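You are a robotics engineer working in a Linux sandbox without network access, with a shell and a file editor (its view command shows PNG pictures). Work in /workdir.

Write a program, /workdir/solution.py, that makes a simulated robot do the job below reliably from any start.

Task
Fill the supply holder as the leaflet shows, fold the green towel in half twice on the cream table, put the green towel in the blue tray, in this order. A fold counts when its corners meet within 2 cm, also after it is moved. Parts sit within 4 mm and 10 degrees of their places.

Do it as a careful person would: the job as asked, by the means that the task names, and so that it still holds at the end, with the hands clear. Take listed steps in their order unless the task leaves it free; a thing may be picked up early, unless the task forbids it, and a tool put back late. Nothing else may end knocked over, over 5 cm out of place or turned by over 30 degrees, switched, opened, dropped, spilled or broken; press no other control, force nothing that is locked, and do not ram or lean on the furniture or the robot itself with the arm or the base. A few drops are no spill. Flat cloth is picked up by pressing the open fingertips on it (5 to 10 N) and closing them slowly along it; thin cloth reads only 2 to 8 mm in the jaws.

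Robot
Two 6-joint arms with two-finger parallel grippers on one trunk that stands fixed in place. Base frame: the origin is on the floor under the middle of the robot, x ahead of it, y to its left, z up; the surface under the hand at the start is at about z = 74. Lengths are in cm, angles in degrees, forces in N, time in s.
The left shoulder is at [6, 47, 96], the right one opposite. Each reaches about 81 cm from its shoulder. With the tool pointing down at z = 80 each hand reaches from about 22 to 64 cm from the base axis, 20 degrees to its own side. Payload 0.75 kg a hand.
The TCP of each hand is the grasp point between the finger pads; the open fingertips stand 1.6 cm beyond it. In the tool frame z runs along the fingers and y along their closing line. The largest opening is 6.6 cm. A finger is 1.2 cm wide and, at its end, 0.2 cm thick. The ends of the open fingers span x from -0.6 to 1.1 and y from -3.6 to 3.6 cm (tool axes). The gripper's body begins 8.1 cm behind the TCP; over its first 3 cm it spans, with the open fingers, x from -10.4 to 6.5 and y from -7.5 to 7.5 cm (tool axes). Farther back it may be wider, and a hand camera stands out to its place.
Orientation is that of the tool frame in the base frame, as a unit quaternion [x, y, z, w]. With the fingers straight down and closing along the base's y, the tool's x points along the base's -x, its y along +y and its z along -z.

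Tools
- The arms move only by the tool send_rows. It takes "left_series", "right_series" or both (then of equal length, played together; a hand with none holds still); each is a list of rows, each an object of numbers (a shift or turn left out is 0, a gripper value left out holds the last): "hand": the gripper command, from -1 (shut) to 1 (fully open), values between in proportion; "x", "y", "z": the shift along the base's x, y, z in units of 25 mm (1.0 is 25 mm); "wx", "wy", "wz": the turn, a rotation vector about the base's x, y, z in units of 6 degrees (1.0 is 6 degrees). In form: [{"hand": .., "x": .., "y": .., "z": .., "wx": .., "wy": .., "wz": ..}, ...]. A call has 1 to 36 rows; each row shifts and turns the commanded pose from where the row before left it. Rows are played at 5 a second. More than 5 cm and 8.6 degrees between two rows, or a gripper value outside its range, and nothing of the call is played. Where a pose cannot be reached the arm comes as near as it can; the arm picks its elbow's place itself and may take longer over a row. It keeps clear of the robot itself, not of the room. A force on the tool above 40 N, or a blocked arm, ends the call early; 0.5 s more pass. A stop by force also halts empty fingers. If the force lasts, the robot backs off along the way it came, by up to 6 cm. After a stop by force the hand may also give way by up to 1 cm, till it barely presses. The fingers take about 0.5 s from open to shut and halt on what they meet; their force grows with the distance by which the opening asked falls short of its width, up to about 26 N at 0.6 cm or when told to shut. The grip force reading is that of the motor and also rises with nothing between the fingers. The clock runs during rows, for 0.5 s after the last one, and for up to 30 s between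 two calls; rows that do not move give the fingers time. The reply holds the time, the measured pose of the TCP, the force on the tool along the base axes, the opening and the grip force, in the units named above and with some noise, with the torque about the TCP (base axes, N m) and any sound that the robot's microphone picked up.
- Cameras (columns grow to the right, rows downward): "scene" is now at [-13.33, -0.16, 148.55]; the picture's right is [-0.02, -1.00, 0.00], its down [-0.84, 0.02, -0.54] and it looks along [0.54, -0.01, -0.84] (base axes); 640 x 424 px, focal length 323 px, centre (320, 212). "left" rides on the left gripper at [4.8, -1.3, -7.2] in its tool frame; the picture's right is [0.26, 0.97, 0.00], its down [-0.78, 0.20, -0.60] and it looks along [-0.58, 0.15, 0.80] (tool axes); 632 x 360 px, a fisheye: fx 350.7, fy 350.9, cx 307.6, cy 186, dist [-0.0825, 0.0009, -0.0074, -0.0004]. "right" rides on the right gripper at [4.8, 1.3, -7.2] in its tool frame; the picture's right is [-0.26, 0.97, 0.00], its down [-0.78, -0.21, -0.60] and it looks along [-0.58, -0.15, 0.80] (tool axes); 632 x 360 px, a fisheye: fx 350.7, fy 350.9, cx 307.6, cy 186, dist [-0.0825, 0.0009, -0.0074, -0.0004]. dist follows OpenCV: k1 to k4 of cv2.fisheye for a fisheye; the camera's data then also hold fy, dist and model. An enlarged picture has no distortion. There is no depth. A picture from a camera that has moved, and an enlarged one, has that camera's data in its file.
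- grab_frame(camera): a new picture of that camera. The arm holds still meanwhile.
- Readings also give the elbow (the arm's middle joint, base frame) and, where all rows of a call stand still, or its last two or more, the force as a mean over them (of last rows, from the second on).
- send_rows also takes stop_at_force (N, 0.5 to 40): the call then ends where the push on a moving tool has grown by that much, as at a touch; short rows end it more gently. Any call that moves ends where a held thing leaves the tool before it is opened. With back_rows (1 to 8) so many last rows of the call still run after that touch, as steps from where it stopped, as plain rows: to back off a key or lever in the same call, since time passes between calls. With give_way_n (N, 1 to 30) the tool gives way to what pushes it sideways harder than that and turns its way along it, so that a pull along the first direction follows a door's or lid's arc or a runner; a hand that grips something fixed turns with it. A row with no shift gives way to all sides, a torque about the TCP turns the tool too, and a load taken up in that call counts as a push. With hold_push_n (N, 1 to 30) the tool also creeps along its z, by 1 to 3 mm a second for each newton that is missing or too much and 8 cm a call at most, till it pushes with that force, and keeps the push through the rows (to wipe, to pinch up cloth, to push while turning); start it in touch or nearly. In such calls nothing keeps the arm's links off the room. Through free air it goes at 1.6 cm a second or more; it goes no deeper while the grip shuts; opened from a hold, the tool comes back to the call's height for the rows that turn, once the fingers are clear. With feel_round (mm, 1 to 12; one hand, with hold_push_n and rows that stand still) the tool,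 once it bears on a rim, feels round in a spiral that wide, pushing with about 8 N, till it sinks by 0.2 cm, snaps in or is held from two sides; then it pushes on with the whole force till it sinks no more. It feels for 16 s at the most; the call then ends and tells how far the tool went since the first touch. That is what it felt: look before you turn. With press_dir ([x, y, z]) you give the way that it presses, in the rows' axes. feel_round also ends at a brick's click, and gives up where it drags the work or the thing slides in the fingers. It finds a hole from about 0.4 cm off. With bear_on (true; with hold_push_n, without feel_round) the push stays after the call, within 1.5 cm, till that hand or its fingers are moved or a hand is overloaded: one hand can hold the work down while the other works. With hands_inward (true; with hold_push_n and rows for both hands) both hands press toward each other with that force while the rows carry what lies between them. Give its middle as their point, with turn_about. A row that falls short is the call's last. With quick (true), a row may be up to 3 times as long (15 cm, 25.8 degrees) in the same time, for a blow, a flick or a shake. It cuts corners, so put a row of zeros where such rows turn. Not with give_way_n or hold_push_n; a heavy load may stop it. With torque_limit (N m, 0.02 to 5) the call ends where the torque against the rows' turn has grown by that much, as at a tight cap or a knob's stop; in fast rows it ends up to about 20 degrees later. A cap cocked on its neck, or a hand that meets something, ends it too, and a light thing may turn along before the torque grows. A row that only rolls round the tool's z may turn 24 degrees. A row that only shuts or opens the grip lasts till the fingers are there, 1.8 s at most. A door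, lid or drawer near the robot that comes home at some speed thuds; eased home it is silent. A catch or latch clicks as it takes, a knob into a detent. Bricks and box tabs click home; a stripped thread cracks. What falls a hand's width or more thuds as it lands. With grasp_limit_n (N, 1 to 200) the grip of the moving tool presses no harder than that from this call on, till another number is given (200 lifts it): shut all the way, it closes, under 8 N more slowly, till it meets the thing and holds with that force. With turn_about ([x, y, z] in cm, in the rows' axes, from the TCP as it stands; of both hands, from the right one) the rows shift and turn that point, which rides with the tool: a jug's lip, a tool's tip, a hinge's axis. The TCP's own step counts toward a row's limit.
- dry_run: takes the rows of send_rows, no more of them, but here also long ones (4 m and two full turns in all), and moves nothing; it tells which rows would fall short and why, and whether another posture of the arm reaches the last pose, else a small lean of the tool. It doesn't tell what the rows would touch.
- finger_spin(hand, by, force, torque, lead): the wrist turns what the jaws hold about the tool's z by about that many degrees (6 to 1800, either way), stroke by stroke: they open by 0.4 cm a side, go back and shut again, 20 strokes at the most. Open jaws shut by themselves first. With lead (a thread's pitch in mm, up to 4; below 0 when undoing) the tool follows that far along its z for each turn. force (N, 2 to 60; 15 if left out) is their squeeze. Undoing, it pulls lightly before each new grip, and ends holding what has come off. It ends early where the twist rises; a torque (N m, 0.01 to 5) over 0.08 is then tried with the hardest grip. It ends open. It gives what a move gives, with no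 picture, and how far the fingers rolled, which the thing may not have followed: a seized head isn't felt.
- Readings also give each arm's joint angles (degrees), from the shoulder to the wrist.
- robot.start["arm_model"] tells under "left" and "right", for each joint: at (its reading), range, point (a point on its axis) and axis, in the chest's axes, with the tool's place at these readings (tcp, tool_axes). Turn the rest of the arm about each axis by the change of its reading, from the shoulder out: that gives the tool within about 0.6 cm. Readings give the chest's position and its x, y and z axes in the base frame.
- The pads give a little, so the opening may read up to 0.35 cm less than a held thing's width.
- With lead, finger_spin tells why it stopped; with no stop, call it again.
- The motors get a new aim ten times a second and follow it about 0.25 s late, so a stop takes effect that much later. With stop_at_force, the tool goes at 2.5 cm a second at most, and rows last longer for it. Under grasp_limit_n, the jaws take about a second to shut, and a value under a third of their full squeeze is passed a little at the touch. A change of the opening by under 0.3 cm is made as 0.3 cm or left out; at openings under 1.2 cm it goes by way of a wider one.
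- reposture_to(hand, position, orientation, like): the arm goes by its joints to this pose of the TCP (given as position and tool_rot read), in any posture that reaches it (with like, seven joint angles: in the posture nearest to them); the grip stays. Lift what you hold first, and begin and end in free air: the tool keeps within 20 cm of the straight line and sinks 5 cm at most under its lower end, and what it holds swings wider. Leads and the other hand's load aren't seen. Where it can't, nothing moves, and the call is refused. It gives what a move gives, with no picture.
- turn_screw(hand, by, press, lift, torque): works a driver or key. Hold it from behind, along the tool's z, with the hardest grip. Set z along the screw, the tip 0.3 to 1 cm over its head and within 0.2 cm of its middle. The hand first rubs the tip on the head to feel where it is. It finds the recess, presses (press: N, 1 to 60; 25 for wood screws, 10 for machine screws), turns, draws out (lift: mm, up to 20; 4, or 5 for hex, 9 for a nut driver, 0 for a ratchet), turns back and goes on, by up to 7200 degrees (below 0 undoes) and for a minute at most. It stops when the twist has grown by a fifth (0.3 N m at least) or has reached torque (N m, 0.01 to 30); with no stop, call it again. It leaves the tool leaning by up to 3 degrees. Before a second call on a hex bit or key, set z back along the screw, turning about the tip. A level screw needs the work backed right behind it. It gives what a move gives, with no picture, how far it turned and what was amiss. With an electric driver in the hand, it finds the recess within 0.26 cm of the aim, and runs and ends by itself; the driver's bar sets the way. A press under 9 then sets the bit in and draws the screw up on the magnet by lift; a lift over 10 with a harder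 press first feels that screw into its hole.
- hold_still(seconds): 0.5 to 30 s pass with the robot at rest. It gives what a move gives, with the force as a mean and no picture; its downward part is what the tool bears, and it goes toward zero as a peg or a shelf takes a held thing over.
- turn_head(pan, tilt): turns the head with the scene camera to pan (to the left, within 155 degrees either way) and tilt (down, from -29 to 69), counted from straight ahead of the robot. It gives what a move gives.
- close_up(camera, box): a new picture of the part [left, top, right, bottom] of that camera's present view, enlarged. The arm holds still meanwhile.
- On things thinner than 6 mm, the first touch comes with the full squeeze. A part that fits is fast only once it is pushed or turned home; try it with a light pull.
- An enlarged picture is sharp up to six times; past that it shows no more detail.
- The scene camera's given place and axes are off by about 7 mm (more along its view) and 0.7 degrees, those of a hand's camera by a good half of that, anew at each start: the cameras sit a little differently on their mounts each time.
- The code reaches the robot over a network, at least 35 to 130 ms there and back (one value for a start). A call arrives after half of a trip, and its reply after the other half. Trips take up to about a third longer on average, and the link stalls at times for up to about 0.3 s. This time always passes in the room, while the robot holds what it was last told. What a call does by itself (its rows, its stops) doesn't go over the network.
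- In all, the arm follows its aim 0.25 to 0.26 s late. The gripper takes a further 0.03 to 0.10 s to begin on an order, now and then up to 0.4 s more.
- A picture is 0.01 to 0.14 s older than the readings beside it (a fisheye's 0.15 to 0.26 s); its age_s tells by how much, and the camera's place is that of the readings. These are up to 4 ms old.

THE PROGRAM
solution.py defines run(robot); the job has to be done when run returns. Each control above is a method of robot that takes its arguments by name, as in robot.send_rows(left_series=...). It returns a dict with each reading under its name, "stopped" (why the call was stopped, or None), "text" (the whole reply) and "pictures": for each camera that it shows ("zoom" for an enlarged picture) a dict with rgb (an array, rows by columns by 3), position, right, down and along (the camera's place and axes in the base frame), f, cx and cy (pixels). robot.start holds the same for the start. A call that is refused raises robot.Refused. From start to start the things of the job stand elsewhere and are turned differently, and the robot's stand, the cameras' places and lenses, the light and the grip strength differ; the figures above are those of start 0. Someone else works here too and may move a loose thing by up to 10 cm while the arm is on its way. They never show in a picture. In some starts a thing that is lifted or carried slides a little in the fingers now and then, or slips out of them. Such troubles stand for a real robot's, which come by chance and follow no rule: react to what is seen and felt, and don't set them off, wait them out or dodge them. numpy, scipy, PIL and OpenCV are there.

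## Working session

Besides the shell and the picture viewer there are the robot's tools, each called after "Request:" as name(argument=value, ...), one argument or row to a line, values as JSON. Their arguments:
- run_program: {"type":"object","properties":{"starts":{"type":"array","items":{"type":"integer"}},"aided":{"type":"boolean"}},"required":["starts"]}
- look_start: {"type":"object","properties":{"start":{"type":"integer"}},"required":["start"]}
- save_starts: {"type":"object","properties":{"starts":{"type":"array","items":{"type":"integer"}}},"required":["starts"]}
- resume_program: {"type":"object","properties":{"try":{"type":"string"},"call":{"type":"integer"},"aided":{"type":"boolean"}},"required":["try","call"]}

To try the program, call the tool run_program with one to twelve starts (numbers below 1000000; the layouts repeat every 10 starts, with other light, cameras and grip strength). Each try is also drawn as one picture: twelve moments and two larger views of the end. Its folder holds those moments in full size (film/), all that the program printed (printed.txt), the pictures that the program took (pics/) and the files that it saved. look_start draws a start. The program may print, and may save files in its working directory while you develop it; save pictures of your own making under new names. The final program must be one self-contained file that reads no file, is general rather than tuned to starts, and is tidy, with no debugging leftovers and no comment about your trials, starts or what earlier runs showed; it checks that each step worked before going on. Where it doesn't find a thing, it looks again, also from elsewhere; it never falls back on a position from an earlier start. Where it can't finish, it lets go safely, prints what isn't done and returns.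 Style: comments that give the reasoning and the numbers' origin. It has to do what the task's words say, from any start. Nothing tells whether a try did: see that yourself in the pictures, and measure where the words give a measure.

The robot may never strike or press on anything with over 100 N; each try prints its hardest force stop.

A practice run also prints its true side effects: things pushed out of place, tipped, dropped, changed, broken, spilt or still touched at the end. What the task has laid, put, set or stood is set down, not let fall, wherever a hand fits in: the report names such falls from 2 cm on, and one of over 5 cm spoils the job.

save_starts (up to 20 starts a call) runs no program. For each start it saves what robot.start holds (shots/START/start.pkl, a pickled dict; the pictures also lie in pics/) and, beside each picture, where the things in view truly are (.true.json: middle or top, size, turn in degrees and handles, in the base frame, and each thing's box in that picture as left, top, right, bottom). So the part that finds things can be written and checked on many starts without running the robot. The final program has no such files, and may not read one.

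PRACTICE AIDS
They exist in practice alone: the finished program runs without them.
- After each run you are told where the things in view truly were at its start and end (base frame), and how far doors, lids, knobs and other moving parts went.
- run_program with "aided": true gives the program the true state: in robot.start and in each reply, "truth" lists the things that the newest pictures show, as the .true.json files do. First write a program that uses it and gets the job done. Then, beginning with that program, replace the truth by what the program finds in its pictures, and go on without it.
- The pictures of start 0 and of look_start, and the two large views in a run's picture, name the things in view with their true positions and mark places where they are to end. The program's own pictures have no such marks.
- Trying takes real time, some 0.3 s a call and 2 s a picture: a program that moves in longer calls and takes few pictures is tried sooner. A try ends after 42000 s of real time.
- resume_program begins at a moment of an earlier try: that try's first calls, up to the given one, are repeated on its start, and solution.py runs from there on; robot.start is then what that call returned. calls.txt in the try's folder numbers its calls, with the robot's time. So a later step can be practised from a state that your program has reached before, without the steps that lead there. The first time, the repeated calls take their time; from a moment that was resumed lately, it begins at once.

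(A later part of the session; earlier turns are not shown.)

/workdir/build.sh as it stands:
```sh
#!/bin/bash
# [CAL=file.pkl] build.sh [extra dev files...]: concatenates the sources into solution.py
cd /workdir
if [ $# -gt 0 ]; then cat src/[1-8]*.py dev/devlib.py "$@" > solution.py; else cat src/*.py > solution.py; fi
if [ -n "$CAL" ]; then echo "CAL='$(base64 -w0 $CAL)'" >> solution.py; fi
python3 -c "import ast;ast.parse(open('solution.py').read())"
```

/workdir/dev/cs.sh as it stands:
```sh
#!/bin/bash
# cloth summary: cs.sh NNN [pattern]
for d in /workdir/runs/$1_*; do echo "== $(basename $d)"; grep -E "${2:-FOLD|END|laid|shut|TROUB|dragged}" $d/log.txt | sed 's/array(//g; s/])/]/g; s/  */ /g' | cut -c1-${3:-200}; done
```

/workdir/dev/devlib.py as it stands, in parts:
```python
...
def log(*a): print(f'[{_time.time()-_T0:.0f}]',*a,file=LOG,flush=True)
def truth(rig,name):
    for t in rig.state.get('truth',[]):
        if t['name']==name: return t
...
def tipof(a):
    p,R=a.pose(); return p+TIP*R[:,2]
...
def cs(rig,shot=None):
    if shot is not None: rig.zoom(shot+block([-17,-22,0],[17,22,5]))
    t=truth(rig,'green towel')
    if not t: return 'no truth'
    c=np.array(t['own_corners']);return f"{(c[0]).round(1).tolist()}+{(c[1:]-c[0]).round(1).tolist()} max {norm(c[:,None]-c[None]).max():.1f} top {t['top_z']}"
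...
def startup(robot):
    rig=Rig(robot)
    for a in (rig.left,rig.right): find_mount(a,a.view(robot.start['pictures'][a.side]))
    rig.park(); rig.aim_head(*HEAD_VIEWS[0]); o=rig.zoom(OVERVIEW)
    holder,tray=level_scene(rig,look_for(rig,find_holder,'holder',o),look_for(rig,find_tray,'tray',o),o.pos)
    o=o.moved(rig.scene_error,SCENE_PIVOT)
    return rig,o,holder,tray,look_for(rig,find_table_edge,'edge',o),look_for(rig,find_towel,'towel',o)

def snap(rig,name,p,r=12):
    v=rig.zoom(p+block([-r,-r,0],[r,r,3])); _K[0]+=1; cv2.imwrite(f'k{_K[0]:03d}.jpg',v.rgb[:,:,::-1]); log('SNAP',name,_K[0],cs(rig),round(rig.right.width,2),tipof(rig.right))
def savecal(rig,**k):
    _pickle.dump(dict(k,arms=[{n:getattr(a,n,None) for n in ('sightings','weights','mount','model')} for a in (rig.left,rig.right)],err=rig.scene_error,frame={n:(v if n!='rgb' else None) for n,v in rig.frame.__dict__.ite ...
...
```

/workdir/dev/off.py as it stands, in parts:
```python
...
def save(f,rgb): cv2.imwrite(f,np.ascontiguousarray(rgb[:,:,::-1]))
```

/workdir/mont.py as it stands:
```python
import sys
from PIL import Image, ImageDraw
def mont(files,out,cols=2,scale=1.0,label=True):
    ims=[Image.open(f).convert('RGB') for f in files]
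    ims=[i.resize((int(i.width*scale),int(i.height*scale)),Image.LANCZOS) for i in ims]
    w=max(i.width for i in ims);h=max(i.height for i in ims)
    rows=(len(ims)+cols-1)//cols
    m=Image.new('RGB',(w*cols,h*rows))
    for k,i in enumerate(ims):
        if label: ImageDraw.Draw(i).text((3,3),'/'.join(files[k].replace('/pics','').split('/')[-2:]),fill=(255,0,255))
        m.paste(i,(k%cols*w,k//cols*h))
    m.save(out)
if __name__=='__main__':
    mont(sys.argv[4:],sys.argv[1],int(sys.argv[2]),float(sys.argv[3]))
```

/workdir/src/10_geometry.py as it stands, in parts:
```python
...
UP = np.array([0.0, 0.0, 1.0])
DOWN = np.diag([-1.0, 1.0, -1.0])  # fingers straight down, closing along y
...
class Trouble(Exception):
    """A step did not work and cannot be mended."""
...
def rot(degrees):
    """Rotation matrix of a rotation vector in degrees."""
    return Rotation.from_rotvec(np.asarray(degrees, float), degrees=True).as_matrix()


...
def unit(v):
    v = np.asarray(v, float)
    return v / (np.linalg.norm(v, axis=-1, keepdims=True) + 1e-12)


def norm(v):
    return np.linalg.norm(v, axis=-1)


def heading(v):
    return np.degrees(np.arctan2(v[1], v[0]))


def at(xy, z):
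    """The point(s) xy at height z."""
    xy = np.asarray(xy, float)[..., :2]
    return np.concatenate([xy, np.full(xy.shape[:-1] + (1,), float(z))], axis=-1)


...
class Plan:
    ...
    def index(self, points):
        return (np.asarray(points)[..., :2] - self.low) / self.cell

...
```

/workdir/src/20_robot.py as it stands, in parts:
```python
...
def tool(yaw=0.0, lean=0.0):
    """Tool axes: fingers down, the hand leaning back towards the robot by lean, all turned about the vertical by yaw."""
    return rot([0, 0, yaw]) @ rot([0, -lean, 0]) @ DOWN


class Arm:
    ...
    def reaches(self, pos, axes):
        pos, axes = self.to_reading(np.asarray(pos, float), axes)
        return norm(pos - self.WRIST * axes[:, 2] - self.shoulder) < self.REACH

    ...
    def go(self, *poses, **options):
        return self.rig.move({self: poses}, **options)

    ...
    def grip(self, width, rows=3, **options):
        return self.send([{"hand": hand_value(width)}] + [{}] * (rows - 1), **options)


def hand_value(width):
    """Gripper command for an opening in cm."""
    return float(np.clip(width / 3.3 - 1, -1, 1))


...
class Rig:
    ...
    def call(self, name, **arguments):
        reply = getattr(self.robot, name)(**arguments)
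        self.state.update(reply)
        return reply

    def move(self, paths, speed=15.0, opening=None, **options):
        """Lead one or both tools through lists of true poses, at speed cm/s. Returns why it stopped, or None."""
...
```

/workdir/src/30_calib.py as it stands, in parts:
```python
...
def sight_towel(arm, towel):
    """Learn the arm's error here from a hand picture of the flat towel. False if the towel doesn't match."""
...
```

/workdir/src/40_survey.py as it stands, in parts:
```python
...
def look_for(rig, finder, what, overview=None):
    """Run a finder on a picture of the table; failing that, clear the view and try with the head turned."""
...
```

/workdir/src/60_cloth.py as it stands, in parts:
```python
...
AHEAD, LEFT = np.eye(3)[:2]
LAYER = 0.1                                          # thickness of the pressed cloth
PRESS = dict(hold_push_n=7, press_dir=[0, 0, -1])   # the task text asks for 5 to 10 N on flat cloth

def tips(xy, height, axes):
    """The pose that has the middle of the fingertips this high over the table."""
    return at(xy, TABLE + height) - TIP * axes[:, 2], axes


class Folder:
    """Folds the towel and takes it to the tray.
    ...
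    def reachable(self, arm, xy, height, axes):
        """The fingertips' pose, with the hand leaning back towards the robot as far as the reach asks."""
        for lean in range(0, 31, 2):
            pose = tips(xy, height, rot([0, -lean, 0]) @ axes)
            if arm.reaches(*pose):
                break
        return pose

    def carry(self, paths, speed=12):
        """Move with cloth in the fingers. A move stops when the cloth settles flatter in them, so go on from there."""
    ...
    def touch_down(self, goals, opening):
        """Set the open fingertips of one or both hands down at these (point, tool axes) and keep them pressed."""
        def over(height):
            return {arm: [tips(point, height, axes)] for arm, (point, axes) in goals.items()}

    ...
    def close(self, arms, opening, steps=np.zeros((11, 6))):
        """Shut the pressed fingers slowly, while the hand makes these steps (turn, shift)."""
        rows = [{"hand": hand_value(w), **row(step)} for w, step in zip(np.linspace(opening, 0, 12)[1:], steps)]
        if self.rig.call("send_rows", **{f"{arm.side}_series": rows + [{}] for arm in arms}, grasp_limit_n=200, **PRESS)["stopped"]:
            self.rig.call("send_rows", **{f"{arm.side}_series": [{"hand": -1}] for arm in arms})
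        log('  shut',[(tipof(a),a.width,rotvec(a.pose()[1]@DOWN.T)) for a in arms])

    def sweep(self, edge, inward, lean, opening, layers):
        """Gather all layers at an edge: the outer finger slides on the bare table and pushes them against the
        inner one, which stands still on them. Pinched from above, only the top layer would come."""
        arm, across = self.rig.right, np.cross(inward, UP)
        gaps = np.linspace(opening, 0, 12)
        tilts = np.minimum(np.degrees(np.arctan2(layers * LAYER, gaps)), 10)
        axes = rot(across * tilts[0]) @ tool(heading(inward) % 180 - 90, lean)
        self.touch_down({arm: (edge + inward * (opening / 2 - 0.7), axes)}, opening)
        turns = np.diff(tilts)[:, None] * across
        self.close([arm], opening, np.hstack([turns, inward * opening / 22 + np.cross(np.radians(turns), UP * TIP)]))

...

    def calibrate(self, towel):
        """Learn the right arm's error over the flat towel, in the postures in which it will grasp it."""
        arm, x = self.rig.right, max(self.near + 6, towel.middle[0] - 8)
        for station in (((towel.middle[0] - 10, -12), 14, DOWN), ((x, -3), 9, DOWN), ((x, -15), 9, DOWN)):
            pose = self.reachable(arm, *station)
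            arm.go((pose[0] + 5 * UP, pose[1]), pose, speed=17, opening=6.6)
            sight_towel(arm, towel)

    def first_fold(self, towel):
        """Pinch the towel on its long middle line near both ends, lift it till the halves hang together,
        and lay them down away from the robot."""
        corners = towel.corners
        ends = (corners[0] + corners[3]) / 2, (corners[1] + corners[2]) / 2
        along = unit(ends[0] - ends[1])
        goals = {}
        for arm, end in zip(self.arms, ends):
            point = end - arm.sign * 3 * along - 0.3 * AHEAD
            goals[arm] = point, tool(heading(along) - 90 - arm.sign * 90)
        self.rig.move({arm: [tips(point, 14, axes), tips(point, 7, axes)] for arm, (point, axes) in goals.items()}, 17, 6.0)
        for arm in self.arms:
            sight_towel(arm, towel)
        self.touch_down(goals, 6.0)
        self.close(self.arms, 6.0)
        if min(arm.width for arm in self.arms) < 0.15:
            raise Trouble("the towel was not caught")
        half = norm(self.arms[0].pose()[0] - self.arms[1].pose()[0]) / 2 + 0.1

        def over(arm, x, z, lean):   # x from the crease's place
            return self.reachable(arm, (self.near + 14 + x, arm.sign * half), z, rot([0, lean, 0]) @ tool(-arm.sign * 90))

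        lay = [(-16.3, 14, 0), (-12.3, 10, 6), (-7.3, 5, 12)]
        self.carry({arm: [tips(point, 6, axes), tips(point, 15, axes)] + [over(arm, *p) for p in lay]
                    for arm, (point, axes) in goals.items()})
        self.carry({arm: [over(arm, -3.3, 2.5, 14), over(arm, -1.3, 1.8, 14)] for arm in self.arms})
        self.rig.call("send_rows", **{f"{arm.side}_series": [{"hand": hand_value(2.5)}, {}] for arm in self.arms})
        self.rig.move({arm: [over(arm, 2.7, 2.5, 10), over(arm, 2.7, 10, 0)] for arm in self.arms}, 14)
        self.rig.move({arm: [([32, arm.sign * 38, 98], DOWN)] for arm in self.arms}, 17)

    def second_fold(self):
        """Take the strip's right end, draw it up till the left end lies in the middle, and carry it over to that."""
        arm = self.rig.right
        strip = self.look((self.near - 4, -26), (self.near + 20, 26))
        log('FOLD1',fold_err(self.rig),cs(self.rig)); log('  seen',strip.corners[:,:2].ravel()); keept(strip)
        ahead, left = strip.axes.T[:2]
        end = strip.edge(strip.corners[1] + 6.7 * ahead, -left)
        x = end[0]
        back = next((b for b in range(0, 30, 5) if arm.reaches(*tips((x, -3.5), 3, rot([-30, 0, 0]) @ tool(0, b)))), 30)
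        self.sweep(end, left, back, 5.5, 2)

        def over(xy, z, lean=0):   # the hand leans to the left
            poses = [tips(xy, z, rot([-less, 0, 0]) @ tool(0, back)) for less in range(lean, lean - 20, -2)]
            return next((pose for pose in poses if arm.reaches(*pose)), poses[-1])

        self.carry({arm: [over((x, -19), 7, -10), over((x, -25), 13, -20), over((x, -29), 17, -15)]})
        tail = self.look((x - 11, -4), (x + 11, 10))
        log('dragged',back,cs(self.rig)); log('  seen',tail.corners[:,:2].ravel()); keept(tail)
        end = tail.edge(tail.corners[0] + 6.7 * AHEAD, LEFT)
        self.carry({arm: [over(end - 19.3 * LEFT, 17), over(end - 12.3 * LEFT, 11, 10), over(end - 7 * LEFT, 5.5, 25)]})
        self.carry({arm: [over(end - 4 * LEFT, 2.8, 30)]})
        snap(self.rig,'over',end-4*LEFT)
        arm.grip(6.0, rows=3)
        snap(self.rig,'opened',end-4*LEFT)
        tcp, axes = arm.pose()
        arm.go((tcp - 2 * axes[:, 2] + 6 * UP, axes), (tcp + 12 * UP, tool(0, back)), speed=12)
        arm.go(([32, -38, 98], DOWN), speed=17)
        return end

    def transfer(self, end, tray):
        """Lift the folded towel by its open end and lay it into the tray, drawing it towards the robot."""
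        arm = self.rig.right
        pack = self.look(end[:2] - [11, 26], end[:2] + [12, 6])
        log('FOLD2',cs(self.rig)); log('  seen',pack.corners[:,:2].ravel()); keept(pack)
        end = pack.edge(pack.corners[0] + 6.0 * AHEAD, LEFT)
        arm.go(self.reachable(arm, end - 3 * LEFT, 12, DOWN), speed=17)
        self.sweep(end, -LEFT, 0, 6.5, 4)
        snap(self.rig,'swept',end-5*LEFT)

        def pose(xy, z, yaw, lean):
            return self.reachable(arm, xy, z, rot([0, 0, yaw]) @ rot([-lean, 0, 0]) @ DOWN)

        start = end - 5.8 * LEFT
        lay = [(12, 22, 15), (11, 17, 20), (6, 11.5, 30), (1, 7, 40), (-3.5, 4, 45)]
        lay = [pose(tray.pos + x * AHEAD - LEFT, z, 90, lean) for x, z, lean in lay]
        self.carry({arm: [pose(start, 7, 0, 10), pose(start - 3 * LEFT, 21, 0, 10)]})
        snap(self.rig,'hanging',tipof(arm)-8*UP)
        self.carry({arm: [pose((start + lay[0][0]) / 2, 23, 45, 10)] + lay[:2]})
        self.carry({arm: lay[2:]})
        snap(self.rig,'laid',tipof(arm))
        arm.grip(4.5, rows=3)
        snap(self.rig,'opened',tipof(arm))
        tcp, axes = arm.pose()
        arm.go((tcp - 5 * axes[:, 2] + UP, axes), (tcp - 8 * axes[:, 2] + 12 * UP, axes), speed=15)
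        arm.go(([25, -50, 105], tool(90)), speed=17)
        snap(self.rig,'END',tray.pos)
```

View /workdir/pics/a.png

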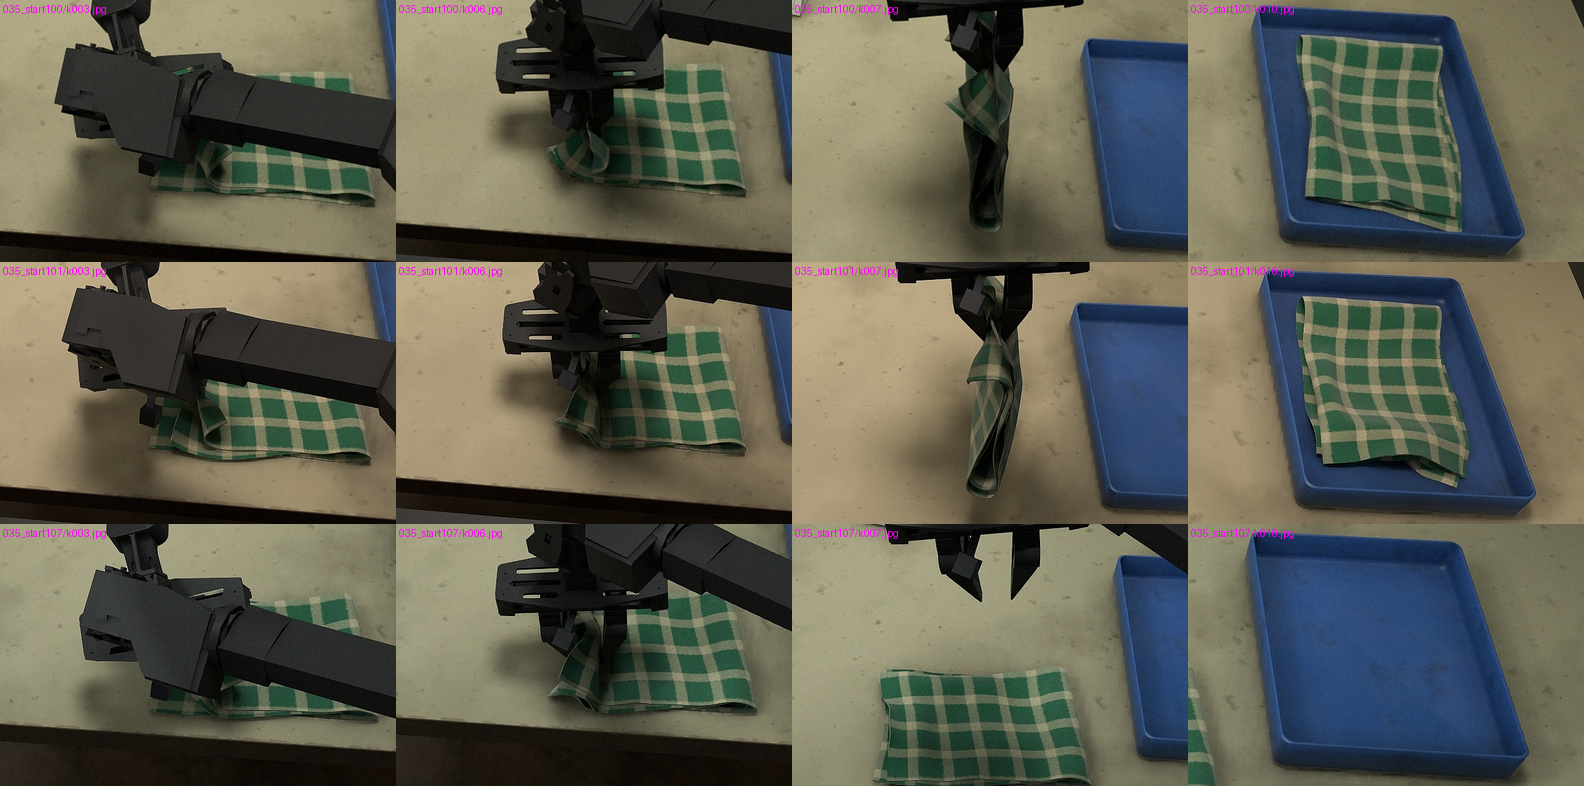

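```bash
cd /workdir
python3 - <<'E'
p='/workdir/src/60_cloth.py'; s=open(p).read()
s=s.replace('''    def sweep(self, edge, inward, lean, opening, layers):''','''    def sweep(self, edge, inward, axes, opening, layers):''')
s=s.replace('''np.arctan2(layers * LAYER, gaps)), 10)
        axes = rot(across * tilts[0]) @ tool(heading(inward) % 180 - 90, lean)
''','''np.arctan2(layers * LAYER, gaps)), 8)
        axes = rot(across * tilts[0]) @ axes
''')
s=s.replace("self.sweep(end, left, back, 5.5, 2)","self.sweep(end, left, tool(heading(ahead), back), 5.5, 2)")
s=s.replace("over(end - 4 * LEFT, 2.8, 30)","over(end - 3.4 * LEFT, 2.8, 30)")
s=s.replace("        snap(self.rig,'over',end-4*LEFT)\n","").replace("        snap(self.rig,'opened',end-4*LEFT)\n","")
a=s.index('    def calibrate'); b=s.index('        half = norm(self.arms[0]')
s=s[:a]+'''    def calibrate(self, towel):
        """Learn the right arm's error over the flat towel, in the postures in which it will grasp it."""
        arm, x = self.rig.right, max(self.near + 6, towel.middle[0] - 8)
        for station in (((towel.middle[0] - 10, -12), 14, DOWN), ((x, -3), 9, DOWN), ((x, -15), 9, DOWN), None,
                        ((towel.middle[0], -6), 9, tool(180))):
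            if station is None:
                arm.go(tips((38, -18), 16, tool(90)), speed=17)
                continue
            pose = self.reachable(arm, *station)
            arm.go((pose[0] + 5 * UP, pose[1]), pose, speed=17, opening=6.6)
            sight_towel(arm, towel)
        arm.go(tips((42, -20), 14, tool(90)), speed=17)

    def pinch(self, towel, pitch):
        corners = towel.corners
        ends = (corners[0] + corners[3]) / 2, (corners[1] + corners[2]) / 2
        along = unit(ends[0] - ends[1])
        goals = {}
        for arm, end in zip(self.arms, ends):
            point = end - arm.sign * 3 * along
            goals[arm] = point, rot(along * pitch) @ tool(heading(along) - 90 - arm.sign * 90)
        self.rig.move({arm: [tips(point, 14, axes), tips(point, 7, axes)] for arm, (point, axes) in goals.items()}, 17, 6.0)
        for arm in self.arms:
            sight_towel(arm, towel)
        c0=np.array(truth(self.rig,'green towel')['own_corners'])
        self.touch_down(goals, 6.0)
        self.close(self.arms, 6.0)
        cs(self.rig,towel.middle); log('PINCH',pitch,(np.array(truth(self.rig,'green towel')['own_corners'])-c0)[[0,3,1,2],0])
        return goals

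    def first_fold(self, towel):
        """Pinch the towel on its long middle line near both ends, lift it till the halves hang together,
        and lay them down away from the robot."""
        goals = self.pinch(towel, 1.0)
        if min(arm.width for arm in self.arms) < 0.15:
            raise Trouble("the towel was not caught")
'''+s[b:]
a=s.index("        arm.go(self.reachable(arm, end - 3 * LEFT, 12, DOWN)")
s=s[:a]+'''        start = end - 5.8 * LEFT
        back = next((b for b in range(0, 30, 3) if arm.reaches(*tips(start, 5, rot([-8, -b, 0]) @ DOWN))), 30)

        def pose(xy, z, yaw, lean):
            return tips(xy, z, rot([0, 0, yaw]) @ rot([lean, 0, 0]) @ rot([0, -back, 0]) @ tool(180))

        arm.go(([36, -22, 95], tool(90)), pose(end - 4 * LEFT, 12, 0, 0), speed=17)
        self.sweep(end, -LEFT, pose(end, 0, 0, 0)[1], 6.5, 4)
        lay = [(12, 22, 15), (11, 17, 20), (6, 11.5, 30), (1, 7, 35), (-4, 3.5, 40)]
        lay = [pose(tray.pos + x * AHEAD, z, -90, lean) for x, z, lean in lay]
        self.carry({arm: [pose(start, 7, 0, 0), pose(start - 5 * LEFT, 21, 0, 0)]})
        snap(self.rig,'hanging',tipof(arm)-8*UP)
        self.carry({arm: [pose((start + lay[0][0]) / 2, 23, -45, 10)] + lay[:2]})
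        self.carry({arm: lay[2:]})
        snap(self.rig,'laid',tipof(arm))
        arm.grip(6.0, rows=3)
        snap(self.rig,'opened',tipof(arm))
        tcp, axes = arm.pose()
        arm.go((tcp - 4 * axes[:, 2] + 3 * UP, axes), (tcp - 6 * axes[:, 2] + 12 * UP, axes), speed=15)
        arm.go(([25, -50, 105], tool(90)), speed=17)
        snap(self.rig,'END',tray.pos)
'''
open(p,'w').write(s)
E
cat > dev/exp24.py <<'E'
def run(robot):
    rig,o,holder,tray,edge,towel=startup(robot); log(edge,tray.pos,towel.corners[:,:2].ravel(),cs(rig))
    A=rig.left; A.go((at(towel.middle+[-10,12,0],90),DOWN),speed=20); sight_towel(A,towel)
    try:
        F=Folder(rig,edge); F.calibrate(towel)
        for pitch in (2.0,3.0):
            g=F.pinch(towel,pitch)
            rig.call("send_rows", **{f"{arm.side}_series": [{"hand": hand_value(w)} for w in (2,4,6,6)] for arm in F.arms})
            rig.move({a:[(a.pose()[0]+8*UP,a.pose()[1]),([32,a.sign*38,98],tool(-a.sign*90))] for a in F.arms},17)
            towel=look_for(rig,find_towel,'towel'); log('RELAXED',cs(rig))
        F.first_fold(towel); savecal(rig,edge=edge,tray=(tray.pos,tray.axes)); end=F.second_fold(); F.transfer(end,tray)
    except Trouble as e: log('TROUBLE',e)
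E
./build.sh dev/exp24.py
```

```text
(no output)
```

Request:
run_program(
  starts=[100,101,102,107],
  aided=true,
)

```text
start 100: the program ran to its end; ended at 187 s after 106 calls; force stops 0; side effects: none; picture: runs/036_start100/film.png
truly, at the start (base frame, cm): green wire spool middle [43.4, 43.1, 75.5], turned -92.0 degrees; red wire spool middle [40.3, 54.5, 75.5], turned -176.0 degrees; black wire spool middle [36.3, 27.5, 75.5], turned -26.0 degrees; glue bottle middle [49.8, 50.3, 77.9], turned -51.0 degrees; blue fuse jar middle [36.3, 34.7, 76.1], turned -118.0 degrees; yellow grease pot middle [34.6, 42.6, 75.6], turned 12.0 degrees; green towel middle [42.1, 2.2, 74.1], its own corners [[26.1, 21.8, 74.1], [29.5, -18.2, 74.1], [57.2, -16.9, 74.1], [53.8, 23.0, 74.1]], 100% lying open; cream table top [60.0, 1.5, 74.0], turned -90.0 degrees; towel tray top [45.0, -33.0, 74.4], turned -90.0 degrees; blue tray middle [45.0, -33.0, 75.7], turned -90.0 degrees; leaflet middle [75.4, 29.7, 87.3], turned -102.0 degrees
truly, at the end (base frame, cm): green wire spool middle [43.4, 43.1, 75.5], turned -92.0 degrees; red wire spool middle [40.3, 54.5, 75.5], turned -176.0 degrees; black wire spool middle [36.3, 27.5, 75.5], turned -26.0 degrees; glue bottle middle [49.8, 50.3, 77.9], turned -51.0 degrees; blue fuse jar middle [36.3, 34.7, 76.1], turned -118.0 degrees; yellow grease pot middle [34.6, 42.6, 75.6], turned 12.0 degrees; green towel middle [45.6, -33.2, 75.7], its own corners [[35.9, -27.0, 74.6], [40.9, -31.1, 74.5], [43.7, -40.1, 74.5], [38.1, -26.6, 75.1]], 25% lying open; cream table top [60.0, 1.5, 74.0], turned -90.0 degrees; towel tray top [45.0, -33.0, 74.4], turned -90.0 degrees; blue tray middle [45.0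, -33.0, 75.7], turned -90.0 degrees

start 101: the program ran to its end; ended at 185 s after 107 calls; force stops 0; side effects: none; picture: runs/036_start101/film.png
truly, at the start (base frame, cm): green wire spool middle [42.2, 47.9, 75.5], turned -106.0 degrees; red wire spool middle [43.5, 39.5, 75.5], turned 169.0 degrees; black wire spool middle [41.1, 29.8, 75.5], turned 156.0 degrees; glue bottle middle [32.7, 34.9, 77.9], turned -107.0 degrees; blue fuse jar middle [29.2, 43.0, 76.1], turned 176.0 degrees; yellow grease pot middle [32.2, 53.2, 75.6], turned 138.0 degrees; green towel middle [50.4, 0.6, 74.1], its own corners [[35.0, 20.6, 74.1], [37.2, -19.4, 74.1], [64.9, -19.0, 74.1], [62.7, 21.1, 74.1]], 100% lying open; cream table top [60.0, 1.5, 74.0], turned -90.0 degrees; towel tray top [45.0, -33.0, 74.4], turned -90.0 degrees; leaflet middle [76.0, 32.2, 87.3], turned -95.0 degrees; blue tray middle [45.0, -33.0, 75.7], turned -90.0 degrees
truly, at the end (base frame, cm): green wire spool middle [42.2, 47.9, 75.5], turned -106.0 degrees; red wire spool middle [43.5, 39.5, 75.5], turned 169.0 degrees; black wire spool middle [41.1, 29.8, 75.5], turned 156.0 degrees; glue bottle middle [32.7, 34.9, 77.9], turned -107.0 degrees; blue fuse jar middle [29.2, 43.0, 76.1], turned 176.0 degrees; yellow grease pot middle [32.2, 53.2, 75.6], turned 138.0 degrees; green towel middle [46.8, -34.6, 75.7], its own corners [[36.9, -27.6, 75.1], [33.7, -30.9, 74.6], [35.5, -26.5, 74.5], [56.4, -31.4, 76.7]], 31% lying open; cream table top [60.0, 1.5, 74.0], turned -90.0 degrees; towel tray top [45.0, -33.0, 74.4], turned -90.0 degrees; blue tray middle [45.0, -33.0, 75.7], turned -90.0 degrees

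start 102: the program ran to its end; ended at 188 s after 109 calls; force stops 0; side effects: none; picture: runs/036_start102/film.png
truly, at the start (base frame, cm): green wire spool middle [55.9, 51.4, 75.5], turned 69.0 degrees; red wire spool middle [49.5, 28.3, 75.5], turned -66.0 degrees; black wire spool middle [38.4, 42.5, 75.5], turned -151.0 degrees; glue bottle middle [38.4, 33.8, 77.9], turned 65.0 degrees; blue fuse jar middle [33.7, 53.8, 76.1], turned 80.0 degrees; yellow grease pot middle [43.2, 53.1, 75.6], turned -28.0 degrees; green towel middle [51.9, 0.5, 74.1], its own corners [[34.6, 18.9, 74.1], [40.8, -20.8, 74.1], [68.3, -17.5, 74.1], [62.1, 22.1, 74.1]], 100% lying open; cream table top [65.0, 1.5, 74.0], turned -90.0 degrees; towel tray top [50.0, -33.0, 74.4], turned -90.0 degrees; blue tray middle [50.0, -33.0, 75.7], turned -90.0 degrees
truly, at the end (base frame, cm): green wire spool middle [55.9, 51.4, 75.5], turned 69.0 degrees; red wire spool middle [49.5, 28.3, 75.5], turned -66.0 degrees; black wire spool middle [38.4, 42.5, 75.5], turned -151.0 degrees; glue bottle middle [38.4, 33.8, 77.9], turned 65.0 degrees; blue fuse jar middle [33.7, 53.8, 76.1], turned 80.0 degrees; yellow grease pot middle [43.2, 53.1, 75.6], turned -28.0 degrees; green towel middle [49.2, -33.3, 75.2], its own corners [[39.0, -28.6, 75.5], [38.8, -27.8, 75.1], [38.2, -27.9, 74.5], [43.9, -29.5, 76.4]], 27% lying open; cream table top [65.0, 1.5, 74.0], turned -90.0 degrees; towel tray top [50.1, -33.4, 74.4], turned -89.0 degrees; blue tray middle [50.1, -33.4, 75.7], turned -89.0 degrees

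start 107: the program ran to its end; ended at 186 s after 108 calls; force stops 0; side effects: none; picture: runs/036_start107/film.png
truly, at the start (base frame, cm): green wire spool middle [46.6, 47.4, 75.5], turned 171.0 degrees; red wire spool middle [42.5, 29.0, 75.5], turned -100.0 degrees; black wire spool middle [51.5, 30.7, 75.5], turned -166.0 degrees; glue bottle middle [49.1, 37.0, 77.9], turned -175.0 degrees; blue fuse jar middle [42.7, 37.4, 76.1], turned 32.0 degrees; yellow grease pot middle [62.8, 51.9, 75.6], turned 32.0 degrees; green towel middle [52.9, -1.1, 74.1], its own corners [[37.3, 18.7, 74.1], [40.0, -21.3, 74.1], [67.6, -20.5, 74.1], [65.0, 19.5, 74.1]], 100% lying open; cream table top [70.0, 1.5, 74.0], turned -90.0 degrees; towel tray top [55.0, -33.0, 74.4], turned -90.0 degrees; blue tray middle [55.0, -33.0, 75.7], turned -90.0 degrees
truly, at the end (base frame, cm): green wire spool middle [46.6, 47.4, 75.5], turned 171.0 degrees; red wire spool middle [42.5, 29.0, 75.5], turned -100.0 degrees; black wire spool middle [51.5, 30.7, 75.5], turned -166.0 degrees; glue bottle middle [49.1, 37.0, 77.9], turned -175.0 degrees; blue fuse jar middle [42.7, 37.4, 76.1], turned 32.0 degrees; yellow grease pot middle [62.8, 51.9, 75.6], turned 32.0 degrees; green towel middle [55.2, -33.5, 75.0], its own corners [[44.7, -29.2, 75.4], [44.7, -27.7, 74.9], [43.7, -28.2, 74.5], [48.2, -29.5, 75.8]], 29% lying open; cream table top [70.0, 1.5, 74.0], turned -90.0 degrees; towel tray top [55.0, -33.0, 74.4], turned -90.0 degrees
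```

```bash
cd /workdir; dev/cs.sh 036 "FOLD|SNAP|TROUB|PINCH|RELAX|Error" 170; for s in 100 101 102 107; do grep -E "level" runs/036_start$s/log.txt | head -3 | sed 's/array(\[[^]]*\])//g'; done
```

```text
== 036_start100
[328] PINCH 2.0 [ 2. -2.8 0.1 -2.2]
[365] RELAXED [26.9, 21.3, 74.1]+[[4.2, -39.8, 0.0], [31.1, -37.8, 0.0], [25.4, 1.7, 0.0]] max 48.9 top 75.5
[495] PINCH 3.0 [ 0.9 -1.5 -2.2 -2.5]
[527] RELAXED [26.7, 20.9, 74.1]+[[4.6, -39.9, 0.0], [31.6, -37.2, 0.0], [24.6, 2.0, 0.0]] max 48.8 top 75.7
[705] PINCH 1.0 [ 2.5 -0.9 2.4 -1.6]
[798] FOLD1 L [-1. -3.1 0. ] R [7.7 5.5 0. ] open 0.49 top 76.8 [32.9, 20.8, 74.1]+[[-1.8, -38.5, 0.0], [5.9, -33.0, 0.0], [-1.0, -3.1, 0.0]] max 38.5 top 76.8
[958] FOLD2 [32.4, 1.9, 74.1]+[[4.9, -9.7, 1.5], [10.8, -19.1, 2.6], [-0.7, -1.8, 0.1]] max 22.1 top 79.0
[1039] SNAP hanging 4 [35.9, -6.1, 94.6]+[[1.8, -7.8, -1.8], [9.2, -7.5, -11.6], [-0.4, -0.1, -0.5]] max 16.6 top 97.8 0.38 [ 38.67 -10.71 94.05]
[1111] SNAP laid 5 [43.9, -29.5, 81.1]+[[-2.6, -2.0, -6.0], [-0.2, -10.5, -6.6], [0.7, 1.1, -1.5]] max 12.7 top 81.3 0.38 [ 40.78 -33.25 78.38]
[1126] SNAP opened 6 [37.3, -26.9, 79.4]+[[4.0, -4.7, -4.9], [6.4, -13.2, -4.9], [1.5, 0.2, -1.2]] max 15.5 top 79.4 6.02 [ 40.72 -33.21 78.32]
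[1154] SNAP END 7 [35.9, -27.0, 74.6]+[[5.0, -4.1, -0.1], [7.8, -13.1, -0.1], [2.2, 0.4, 0.5]] max 15.2 top 79.2 6.02 [ 25.34 -49.34 103.66]
== 036_start101
[249] PINCH 2.0 [-2.1 -2.6 0.3 -4.1]
[366] RELAXED [35.2, 20.1, 74.1]+[[3.1, -40.0, 0.0], [27.5, -39.5, 0.0], [27.5, 0.4, 0.0]] max 48.1 top 75.7
[534] PINCH 3.0 [-2.2 -3. -2.4 -0.1]
[574] RELAXED [35.1, 19.9, 74.1]+[[3.2, -40.1, 0.0], [28.4, -39.4, 0.0], [27.4, 0.4, 0.0]] max 48.6 top 75.6
[700] PINCH 1.0 [ 2.6 -2.8 2.8 0.6]
[802] FOLD1 L [10.8 -6.4 0. ] R [-2.8 0.7 0. ] open 0.49 top 77.4 [30.9, 19.5, 74.1]+[[1.0, -39.4, 0.1], [-1.8, -38.7, 0.1], [10.8, -6.4, 0.0]] max 39.4 top 77.4
[950] FOLD2 [25.0, -2.0, 74.1]+[[2.7, -1.0, 3.5], [-0.1, -2.0, 0.4], [8.5, 1.1, 0.2]] max 9.1 top 77.6
[1041] SNAP hanging 4 [27.9, -9.0, 95.2]+[[0.9, -3.5, 3.0], [-3.0, -4.2, 2.9], [3.0, -3.8, -15.5]] max 19.4 top 98.9 0.38 [ 31.88 -12.44 94.49]
[1099] SNAP laid 5 [43.5, -28.3, 80.4]+[[-4.2, -2.3, 1.3], [-7.3, 0.9, -2.1], [13.1, -2.9, -3.1]] max 20.8 top 82.7 0.36 [ 41.99 -32.38 78.33]
[1112] SNAP opened 6 [39.2, -27.2, 77.8]+[[0.9, -2.4, 0.3], [-3.4, 0.6, -2.0], [17.2, -4.2, -1.1]] max 21.2 top 79.7 6.04 [ 41.89 -32.37 78.29]
[1134] SNAP END 7 [36.9, -27.6, 75.1]+[[-3.2, -3.3, -0.5], [-1.4, 1.1, -0.6], [19.5, -3.8, 1.6]] max 22.8 top 79.3 6.04 [ 25.21 -49.51 103.91]
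== 036_start102
[340] PINCH 2.0 [-1.8 -2.5 -1.5 -2.3]
[375] RELAXED [34.8, 18.7, 74.1]+[[6.8, -39.6, 0.0], [33.7, -36.1, 0.0], [27.2, 3.3, 0.0]] max 49.4 top 74.3
[478] PINCH 3.0 [-2.1 -2.7 -2.2 -2.4]
[513] RELAXED [34.5, 18.1, 74.1]+[[7.5, -39.4, 0.0], [34.4, -35.3, 0.0], [27.1, 3.8, 0.0]] max 49.3 top 74.3
[709] PINCH 1.0 [ 1.9 -2. 2.7 -1.3]
[813] FOLD1 L [ 0.7 -2. 0. ] R [-0.1 -0.8 -0.2] open 0.5 top 76.1 [33.6, 20.1, 74.1]+[[0.3, -39.4, 0.2], [0.2, -40.2, 0.0], [0.7, -2.0, 0.0]] max 40.2 top 76.1
[951] FOLD2 [32.9, 0.4, 74.2]+[[-0.1, -0.9, 0.3], [0.2, -1.4, 0.7], [0.9, -1.6, -0.1]] max 1.8 top 76.3
[1046] SNAP hanging 4 [37.1, -7.8, 94.8]+[[0.0, -0.3, 0.3], [-2.6, -3.8, 4.3], [0.2, -1.2, -0.8]] max 6.4 top 99.1 0.34 [ 39.62 -11.12 94.33]
[1124] SNAP laid 5 [48.0, -29.7, 80.6]+[[-0.5, -0.1, 0.3], [-7.7, 1.0, -0.1], [0.2, -3.2, -2.0]] max 9.1 top 83.1 0.34 [ 46.13 -32.94 78.9 ]
[1142] SNAP opened 6 [45.4, -27.9, 78.8]+[[-4.5, 0.5, -0.1], [-5.9, 0.0, -0.5], [-1.0, -1.3, -2.8]] max 5.9 top 79.4 6.02 [ 46.04 -32.98 78.85]
[1163] SNAP END 7 [39.0, -28.6, 75.5]+[[-0.2, 0.8, -0.4], [-0.8, 0.7, -1.0], [4.9, -0.9, 0.9]] max 6.2 top 77.1 6.02 [ 25.31 -49.45 104.11]
== 036_start107
[262] PINCH 2.0 [-1.7 -2.5 -1.4 -2. ]
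[322] RELAXED [38.1, 18.8, 74.1]+[[2.7, -40.1, 0.0], [30.0, -39.3, 0.0], [27.5, 0.6, 0.0]] max 49.4 top 74.3
[453] PINCH 3.0 [-1.9 -2.5 -2. -2.6]
[495] RELAXED [38.6, 18.6, 74.1]+[[2.9, -40.1, 0.0], [29.7, -39.3, 0.0], [27.6, 0.4, 0.0]] max 49.3 top 75.1
[656] PINCH 1.0 [ 2.2 -2.1 2.4 -1. ]
[746] FOLD1 L [ 0.6 -1.3 -0.1] R [ 0.5 -1.3 -0.1] open 0.54 top 75.7 [37.9, 22.0, 74.2]+[[-0.2, -40.1, 0.0], [0.3, -41.4, -0.1], [0.6, -1.3, -0.1]] max 41.4 top 75.7
[913] FOLD2 [35.9, 1.4, 74.3]+[[0.2, -0.6, 0.1], [0.5, -1.0, 0.5], [0.6, -1.2, -0.2]] max 1.4 top 76.1
[1009] SNAP hanging 4 [38.7, -8.3, 94.5]+[[0.2, -0.2, 0.3], [-0.4, -3.3, 5.0], [0.9, -0.8, 0.4]] max 6.0 top 99.5 0.34 [ 43.79 -11.59 94.22]
[1084] SNAP laid 5 [52.5, -28.5, 80.4]+[[0.0, -0.7, 0.2], [-6.4, -0.5, 0.4], [-0.8, -1.1, -0.2]] max 6.4 top 82.8 0.34 [ 52. -34.57 78.79]
[1099] SNAP opened 6 [49.7, -27.9, 78.4]+[[-3.6, 0.4, -0.4], [-4.8, -0.4, -0.1], [-0.8, -1.6, -1.7]] max 4.8 top 79.4 6.04 [ 51.78 -34.54 78.69]
[1121] SNAP END 7 [44.7, -29.2, 75.4]+[[0.0, 1.5, -0.5], [-1.0, 1.0, -0.9], [3.5, -0.3, 0.4]] max 4.9 top 77.4 6.04 [ 24.96 -49.97 103.84]
[202]   level [(, , [0.9, -0.8, 7.2], [0.14, -0.21, -0.04]), (, , [-0.1, 0.4, 8.7], [0.07, -0.34, 0.01])]
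[435]   level [(, , [-0.8, 1.5, 8.5], [0.16, -0.13, -0.01]), (, , [-2.0, 0.0, 8.3], [0.03, -0.3, -0.03])]
[595]   level [(, , [-0.4, 0.2, 6.1], [0.12, -0.09, 0.03]), (, , [-3.7, -3.6, 8.4], [0.01, -0.19, -0.03])]
[200]   level [(, , [-3.8, 1.5, 8.7], [0.07, -0.25, 0.05]), (, , [-3.6, -2.2, 8.1], [-0.02, -0.27, -0.07])]
[436]   level [(, , [0.6, -0.1, 7.4], [0.17, -0.14, 0.11]), (, , [-1.4, -1.2, 9.5], [-0.04, -0.34, -0.1])]
[639]   level [(, , [-4.3, 2.9, 8.8], [0.05, -0.28, 0.01]), (, , [-2.0, -1.6, 8.6], [0.0, -0.25, 0.0])]
[206]   level [(, , [-2.0, 2.0, 8.4], [0.12, -0.28, -0.03]), (, , [-2.9, -1.9, 8.9], [-0.09, -0.25, -0.08])]
[442]   level [(, , [-1.5, 0.6, 8.2], [0.0, -0.24, 0.04]), (, , [-3.3, -1.5, 8.4], [-0.04, -0.18, -0.04])]
[577]   level [(, , [1.0, -0.8, 6.7], [0.13, -0.12, 0.02]), (, , [-4.5, -3.8, 9.6], [-0.07, -0.03, -0.01])]
[208]   level [(, , [1.1, -2.2, 10.0], [0.16, -0.25, -0.04]), (, , [-7.1, -3.6, 8.6], [-0.07, -0.28, -0.1])]
[397]   level [(, , [-3.5, 2.5, 7.5], [0.11, -0.13, 0.09]), (, , [-6.9, -4.2, 9.7], [-0.02, -0.14, 0.01])]
[556]   level [(, , [-1.0, 1.5, 8.7], [0.11, 0.17, 0.03]), (, , [-6.9, -4.3, 8.0], [0.0, -0.21, 0.0])]
```

```bash
cd /workdir
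L=""; for s in 102 107; do for k in 04 05 06 07; do L="$L runs/036_start$s/k0$k.jpg"; done; done; python3 mont.py pics/a.png 4 0.62 $L
python3 -c "
from PIL import Image
a=Image.open('pics/a.png');m=Image.new('RGB',(a.width,a.height+480));m.paste(a,(0,0))
for i,s in enumerate((102,107)):
    b=Image.open(f'runs/036_start{s}/k007.jpg').crop((100,180,500,420)).resize((790,480),Image.LANCZOS); m.paste(b,(i*792,a.height))
m.save('pics/a.png')"; dev/cs.sh 036 shut 200 | grep -v '), (' 
```

```text
== 036_start100
[872] shut [([ 37.48, -14.65, 74.98], 0.24, [ 8.86, -25.82, -1.31])]
[1018] shut [([38.03, -3.33, 74.52], 0.65, [ 2.04, -10.09, -179.16])]
== 036_start101
[861] shut [([ 36.85, -14.71, 74.66], 0.68, [ 7.93, -15.56, -2.69])]
[1018] shut [([31.22, -6.03, 74.59], 0.72, [ 0.57, -10.58, -179.11])]
== 036_start102
[877] shut [([ 40.7 , -15.72, 74.66], 0.7, [ 8.1 , -25.29, -1.42])]
[1014] shut [([38.61, -4.58, 74.52], 0.35, [ -1.39, 10.64, 179.63])]
== 036_start107
[814] shut [([ 46.63, -15.25, 74.82], 0.85, [ 8.4 , -31.58, -3.04])]
[978] shut [([42.95, -5.03, 74.47], 0.34, [ 1.75, -10.68, -179.42])]
```

View /workdir/pics/a.png

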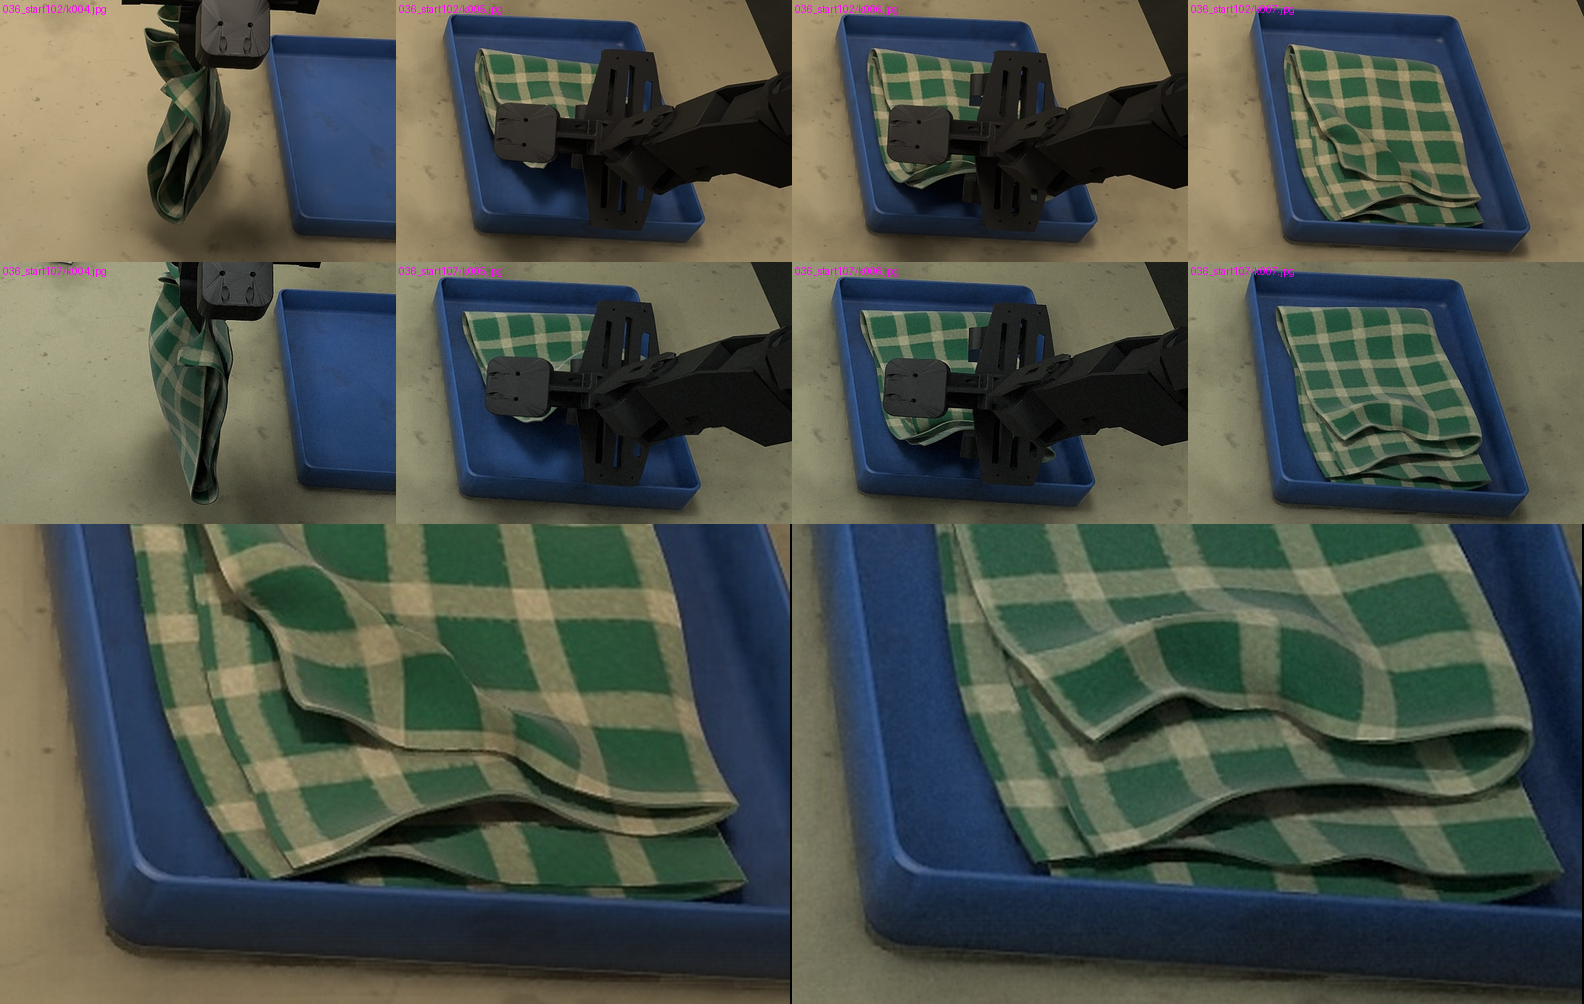

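```bash
cd /workdir
grep -h level runs/036_start102/log.txt | head -3 | sed 's/array(//g' | cut -c1-250
python3 - <<'E'
p='/workdir/src/60_cloth.py'; s=open(p).read()
s=s.replace("hold_push_n=7,","hold_push_n=16,")
s=s.replace("self.pinch(towel, 1.0)","self.pinch(towel, 0.7)")
s=s.replace("lay = [(12, 22, 15), (11, 17, 20), (6, 11.5, 30), (1, 7, 35), (-4, 3.5, 40)]","lay = [(12, 22, 15), (11.5, 17, 20), (7, 11.5, 30), (2.5, 7, 35), (-2.3, 3.5, 40)]")
s=s.replace("lay = [pose(tray.pos + x * AHEAD, z, -90, lean)","lay = [pose(tray.pos + x * AHEAD + LEFT, z, -90, lean)")
s=s.replace("        snap(self.rig,'opened',tipof(arm))\n","")
open(p,'w').write(s)
E
cat > dev/exp24.py <<'E'
def run(robot):
    rig,o,holder,tray,edge,towel=startup(robot); log(edge,tray.pos,towel.corners[:,:2].ravel(),cs(rig))
    A=rig.left; A.go((at(towel.middle+[-10,12,0],90),DOWN),speed=20); sight_towel(A,towel)
    try:
        F=Folder(rig,edge); F.calibrate(towel)
        if edge<28:
          for pitch in (0.7,2.0,-0.7,3.0):
            g=F.pinch(towel,pitch)
            rig.call("send_rows", **{f"{arm.side}_series": [{"hand": hand_value(w)} for w in (2,4,6,6)] for arm in F.arms},**PRESS)
            rig.move({a:[(a.pose()[0]+8*UP,a.pose()[1]),([32,a.sign*38,98],tool(-a.sign*90))] for a in F.arms},17)
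            towel=look_for(rig,find_towel,'towel'); log('RELAXED',cs(rig))
          return
        F.first_fold(towel); savecal(rig,edge=edge,tray=(tray.pos,tray.axes)); end=F.second_fold(); F.transfer(end,tray)
    except Trouble as e: log('TROUBLE',e)
E
./build.sh dev/exp24.py
```

```text
[206]   level [([ 0.06, -0.03,  0.14]), [-0.19, -0.34,  0.34]), [-2.0, 2.0, 8.4], [0.12, -0.28, -0.03]), ([0.01, 0.31, 0.32]), [ 0.6 , -0.18,  0.11]), [-2.9, -1.9, 8.9], [-0.09, -0.25, -0.08])]
[442]   level [([0.11, 0.01, 0.2 ]), [ 0.07, -0.24,  0.18]), [-1.5, 0.6, 8.2], [0.0, -0.24, 0.04]), ([0.37, 0.27, 0.3 ]), [ 0.36, -1.11,  0.21]), [-3.3, -1.5, 8.4], [-0.04, -0.18, -0.04])]
[577]   level [([ 0.15, -0.17,  0.08]), [-0.22, -0.61,  0.48]), [1.0, -0.8, 6.7], [0.13, -0.12, 0.02]), ([0.41, 0.3 , 0.23]), [ 0.49, -0.7 ,  0.06]), [-4.5, -3.8, 9.6], [-0.07, -0.03, -0.01])]
```

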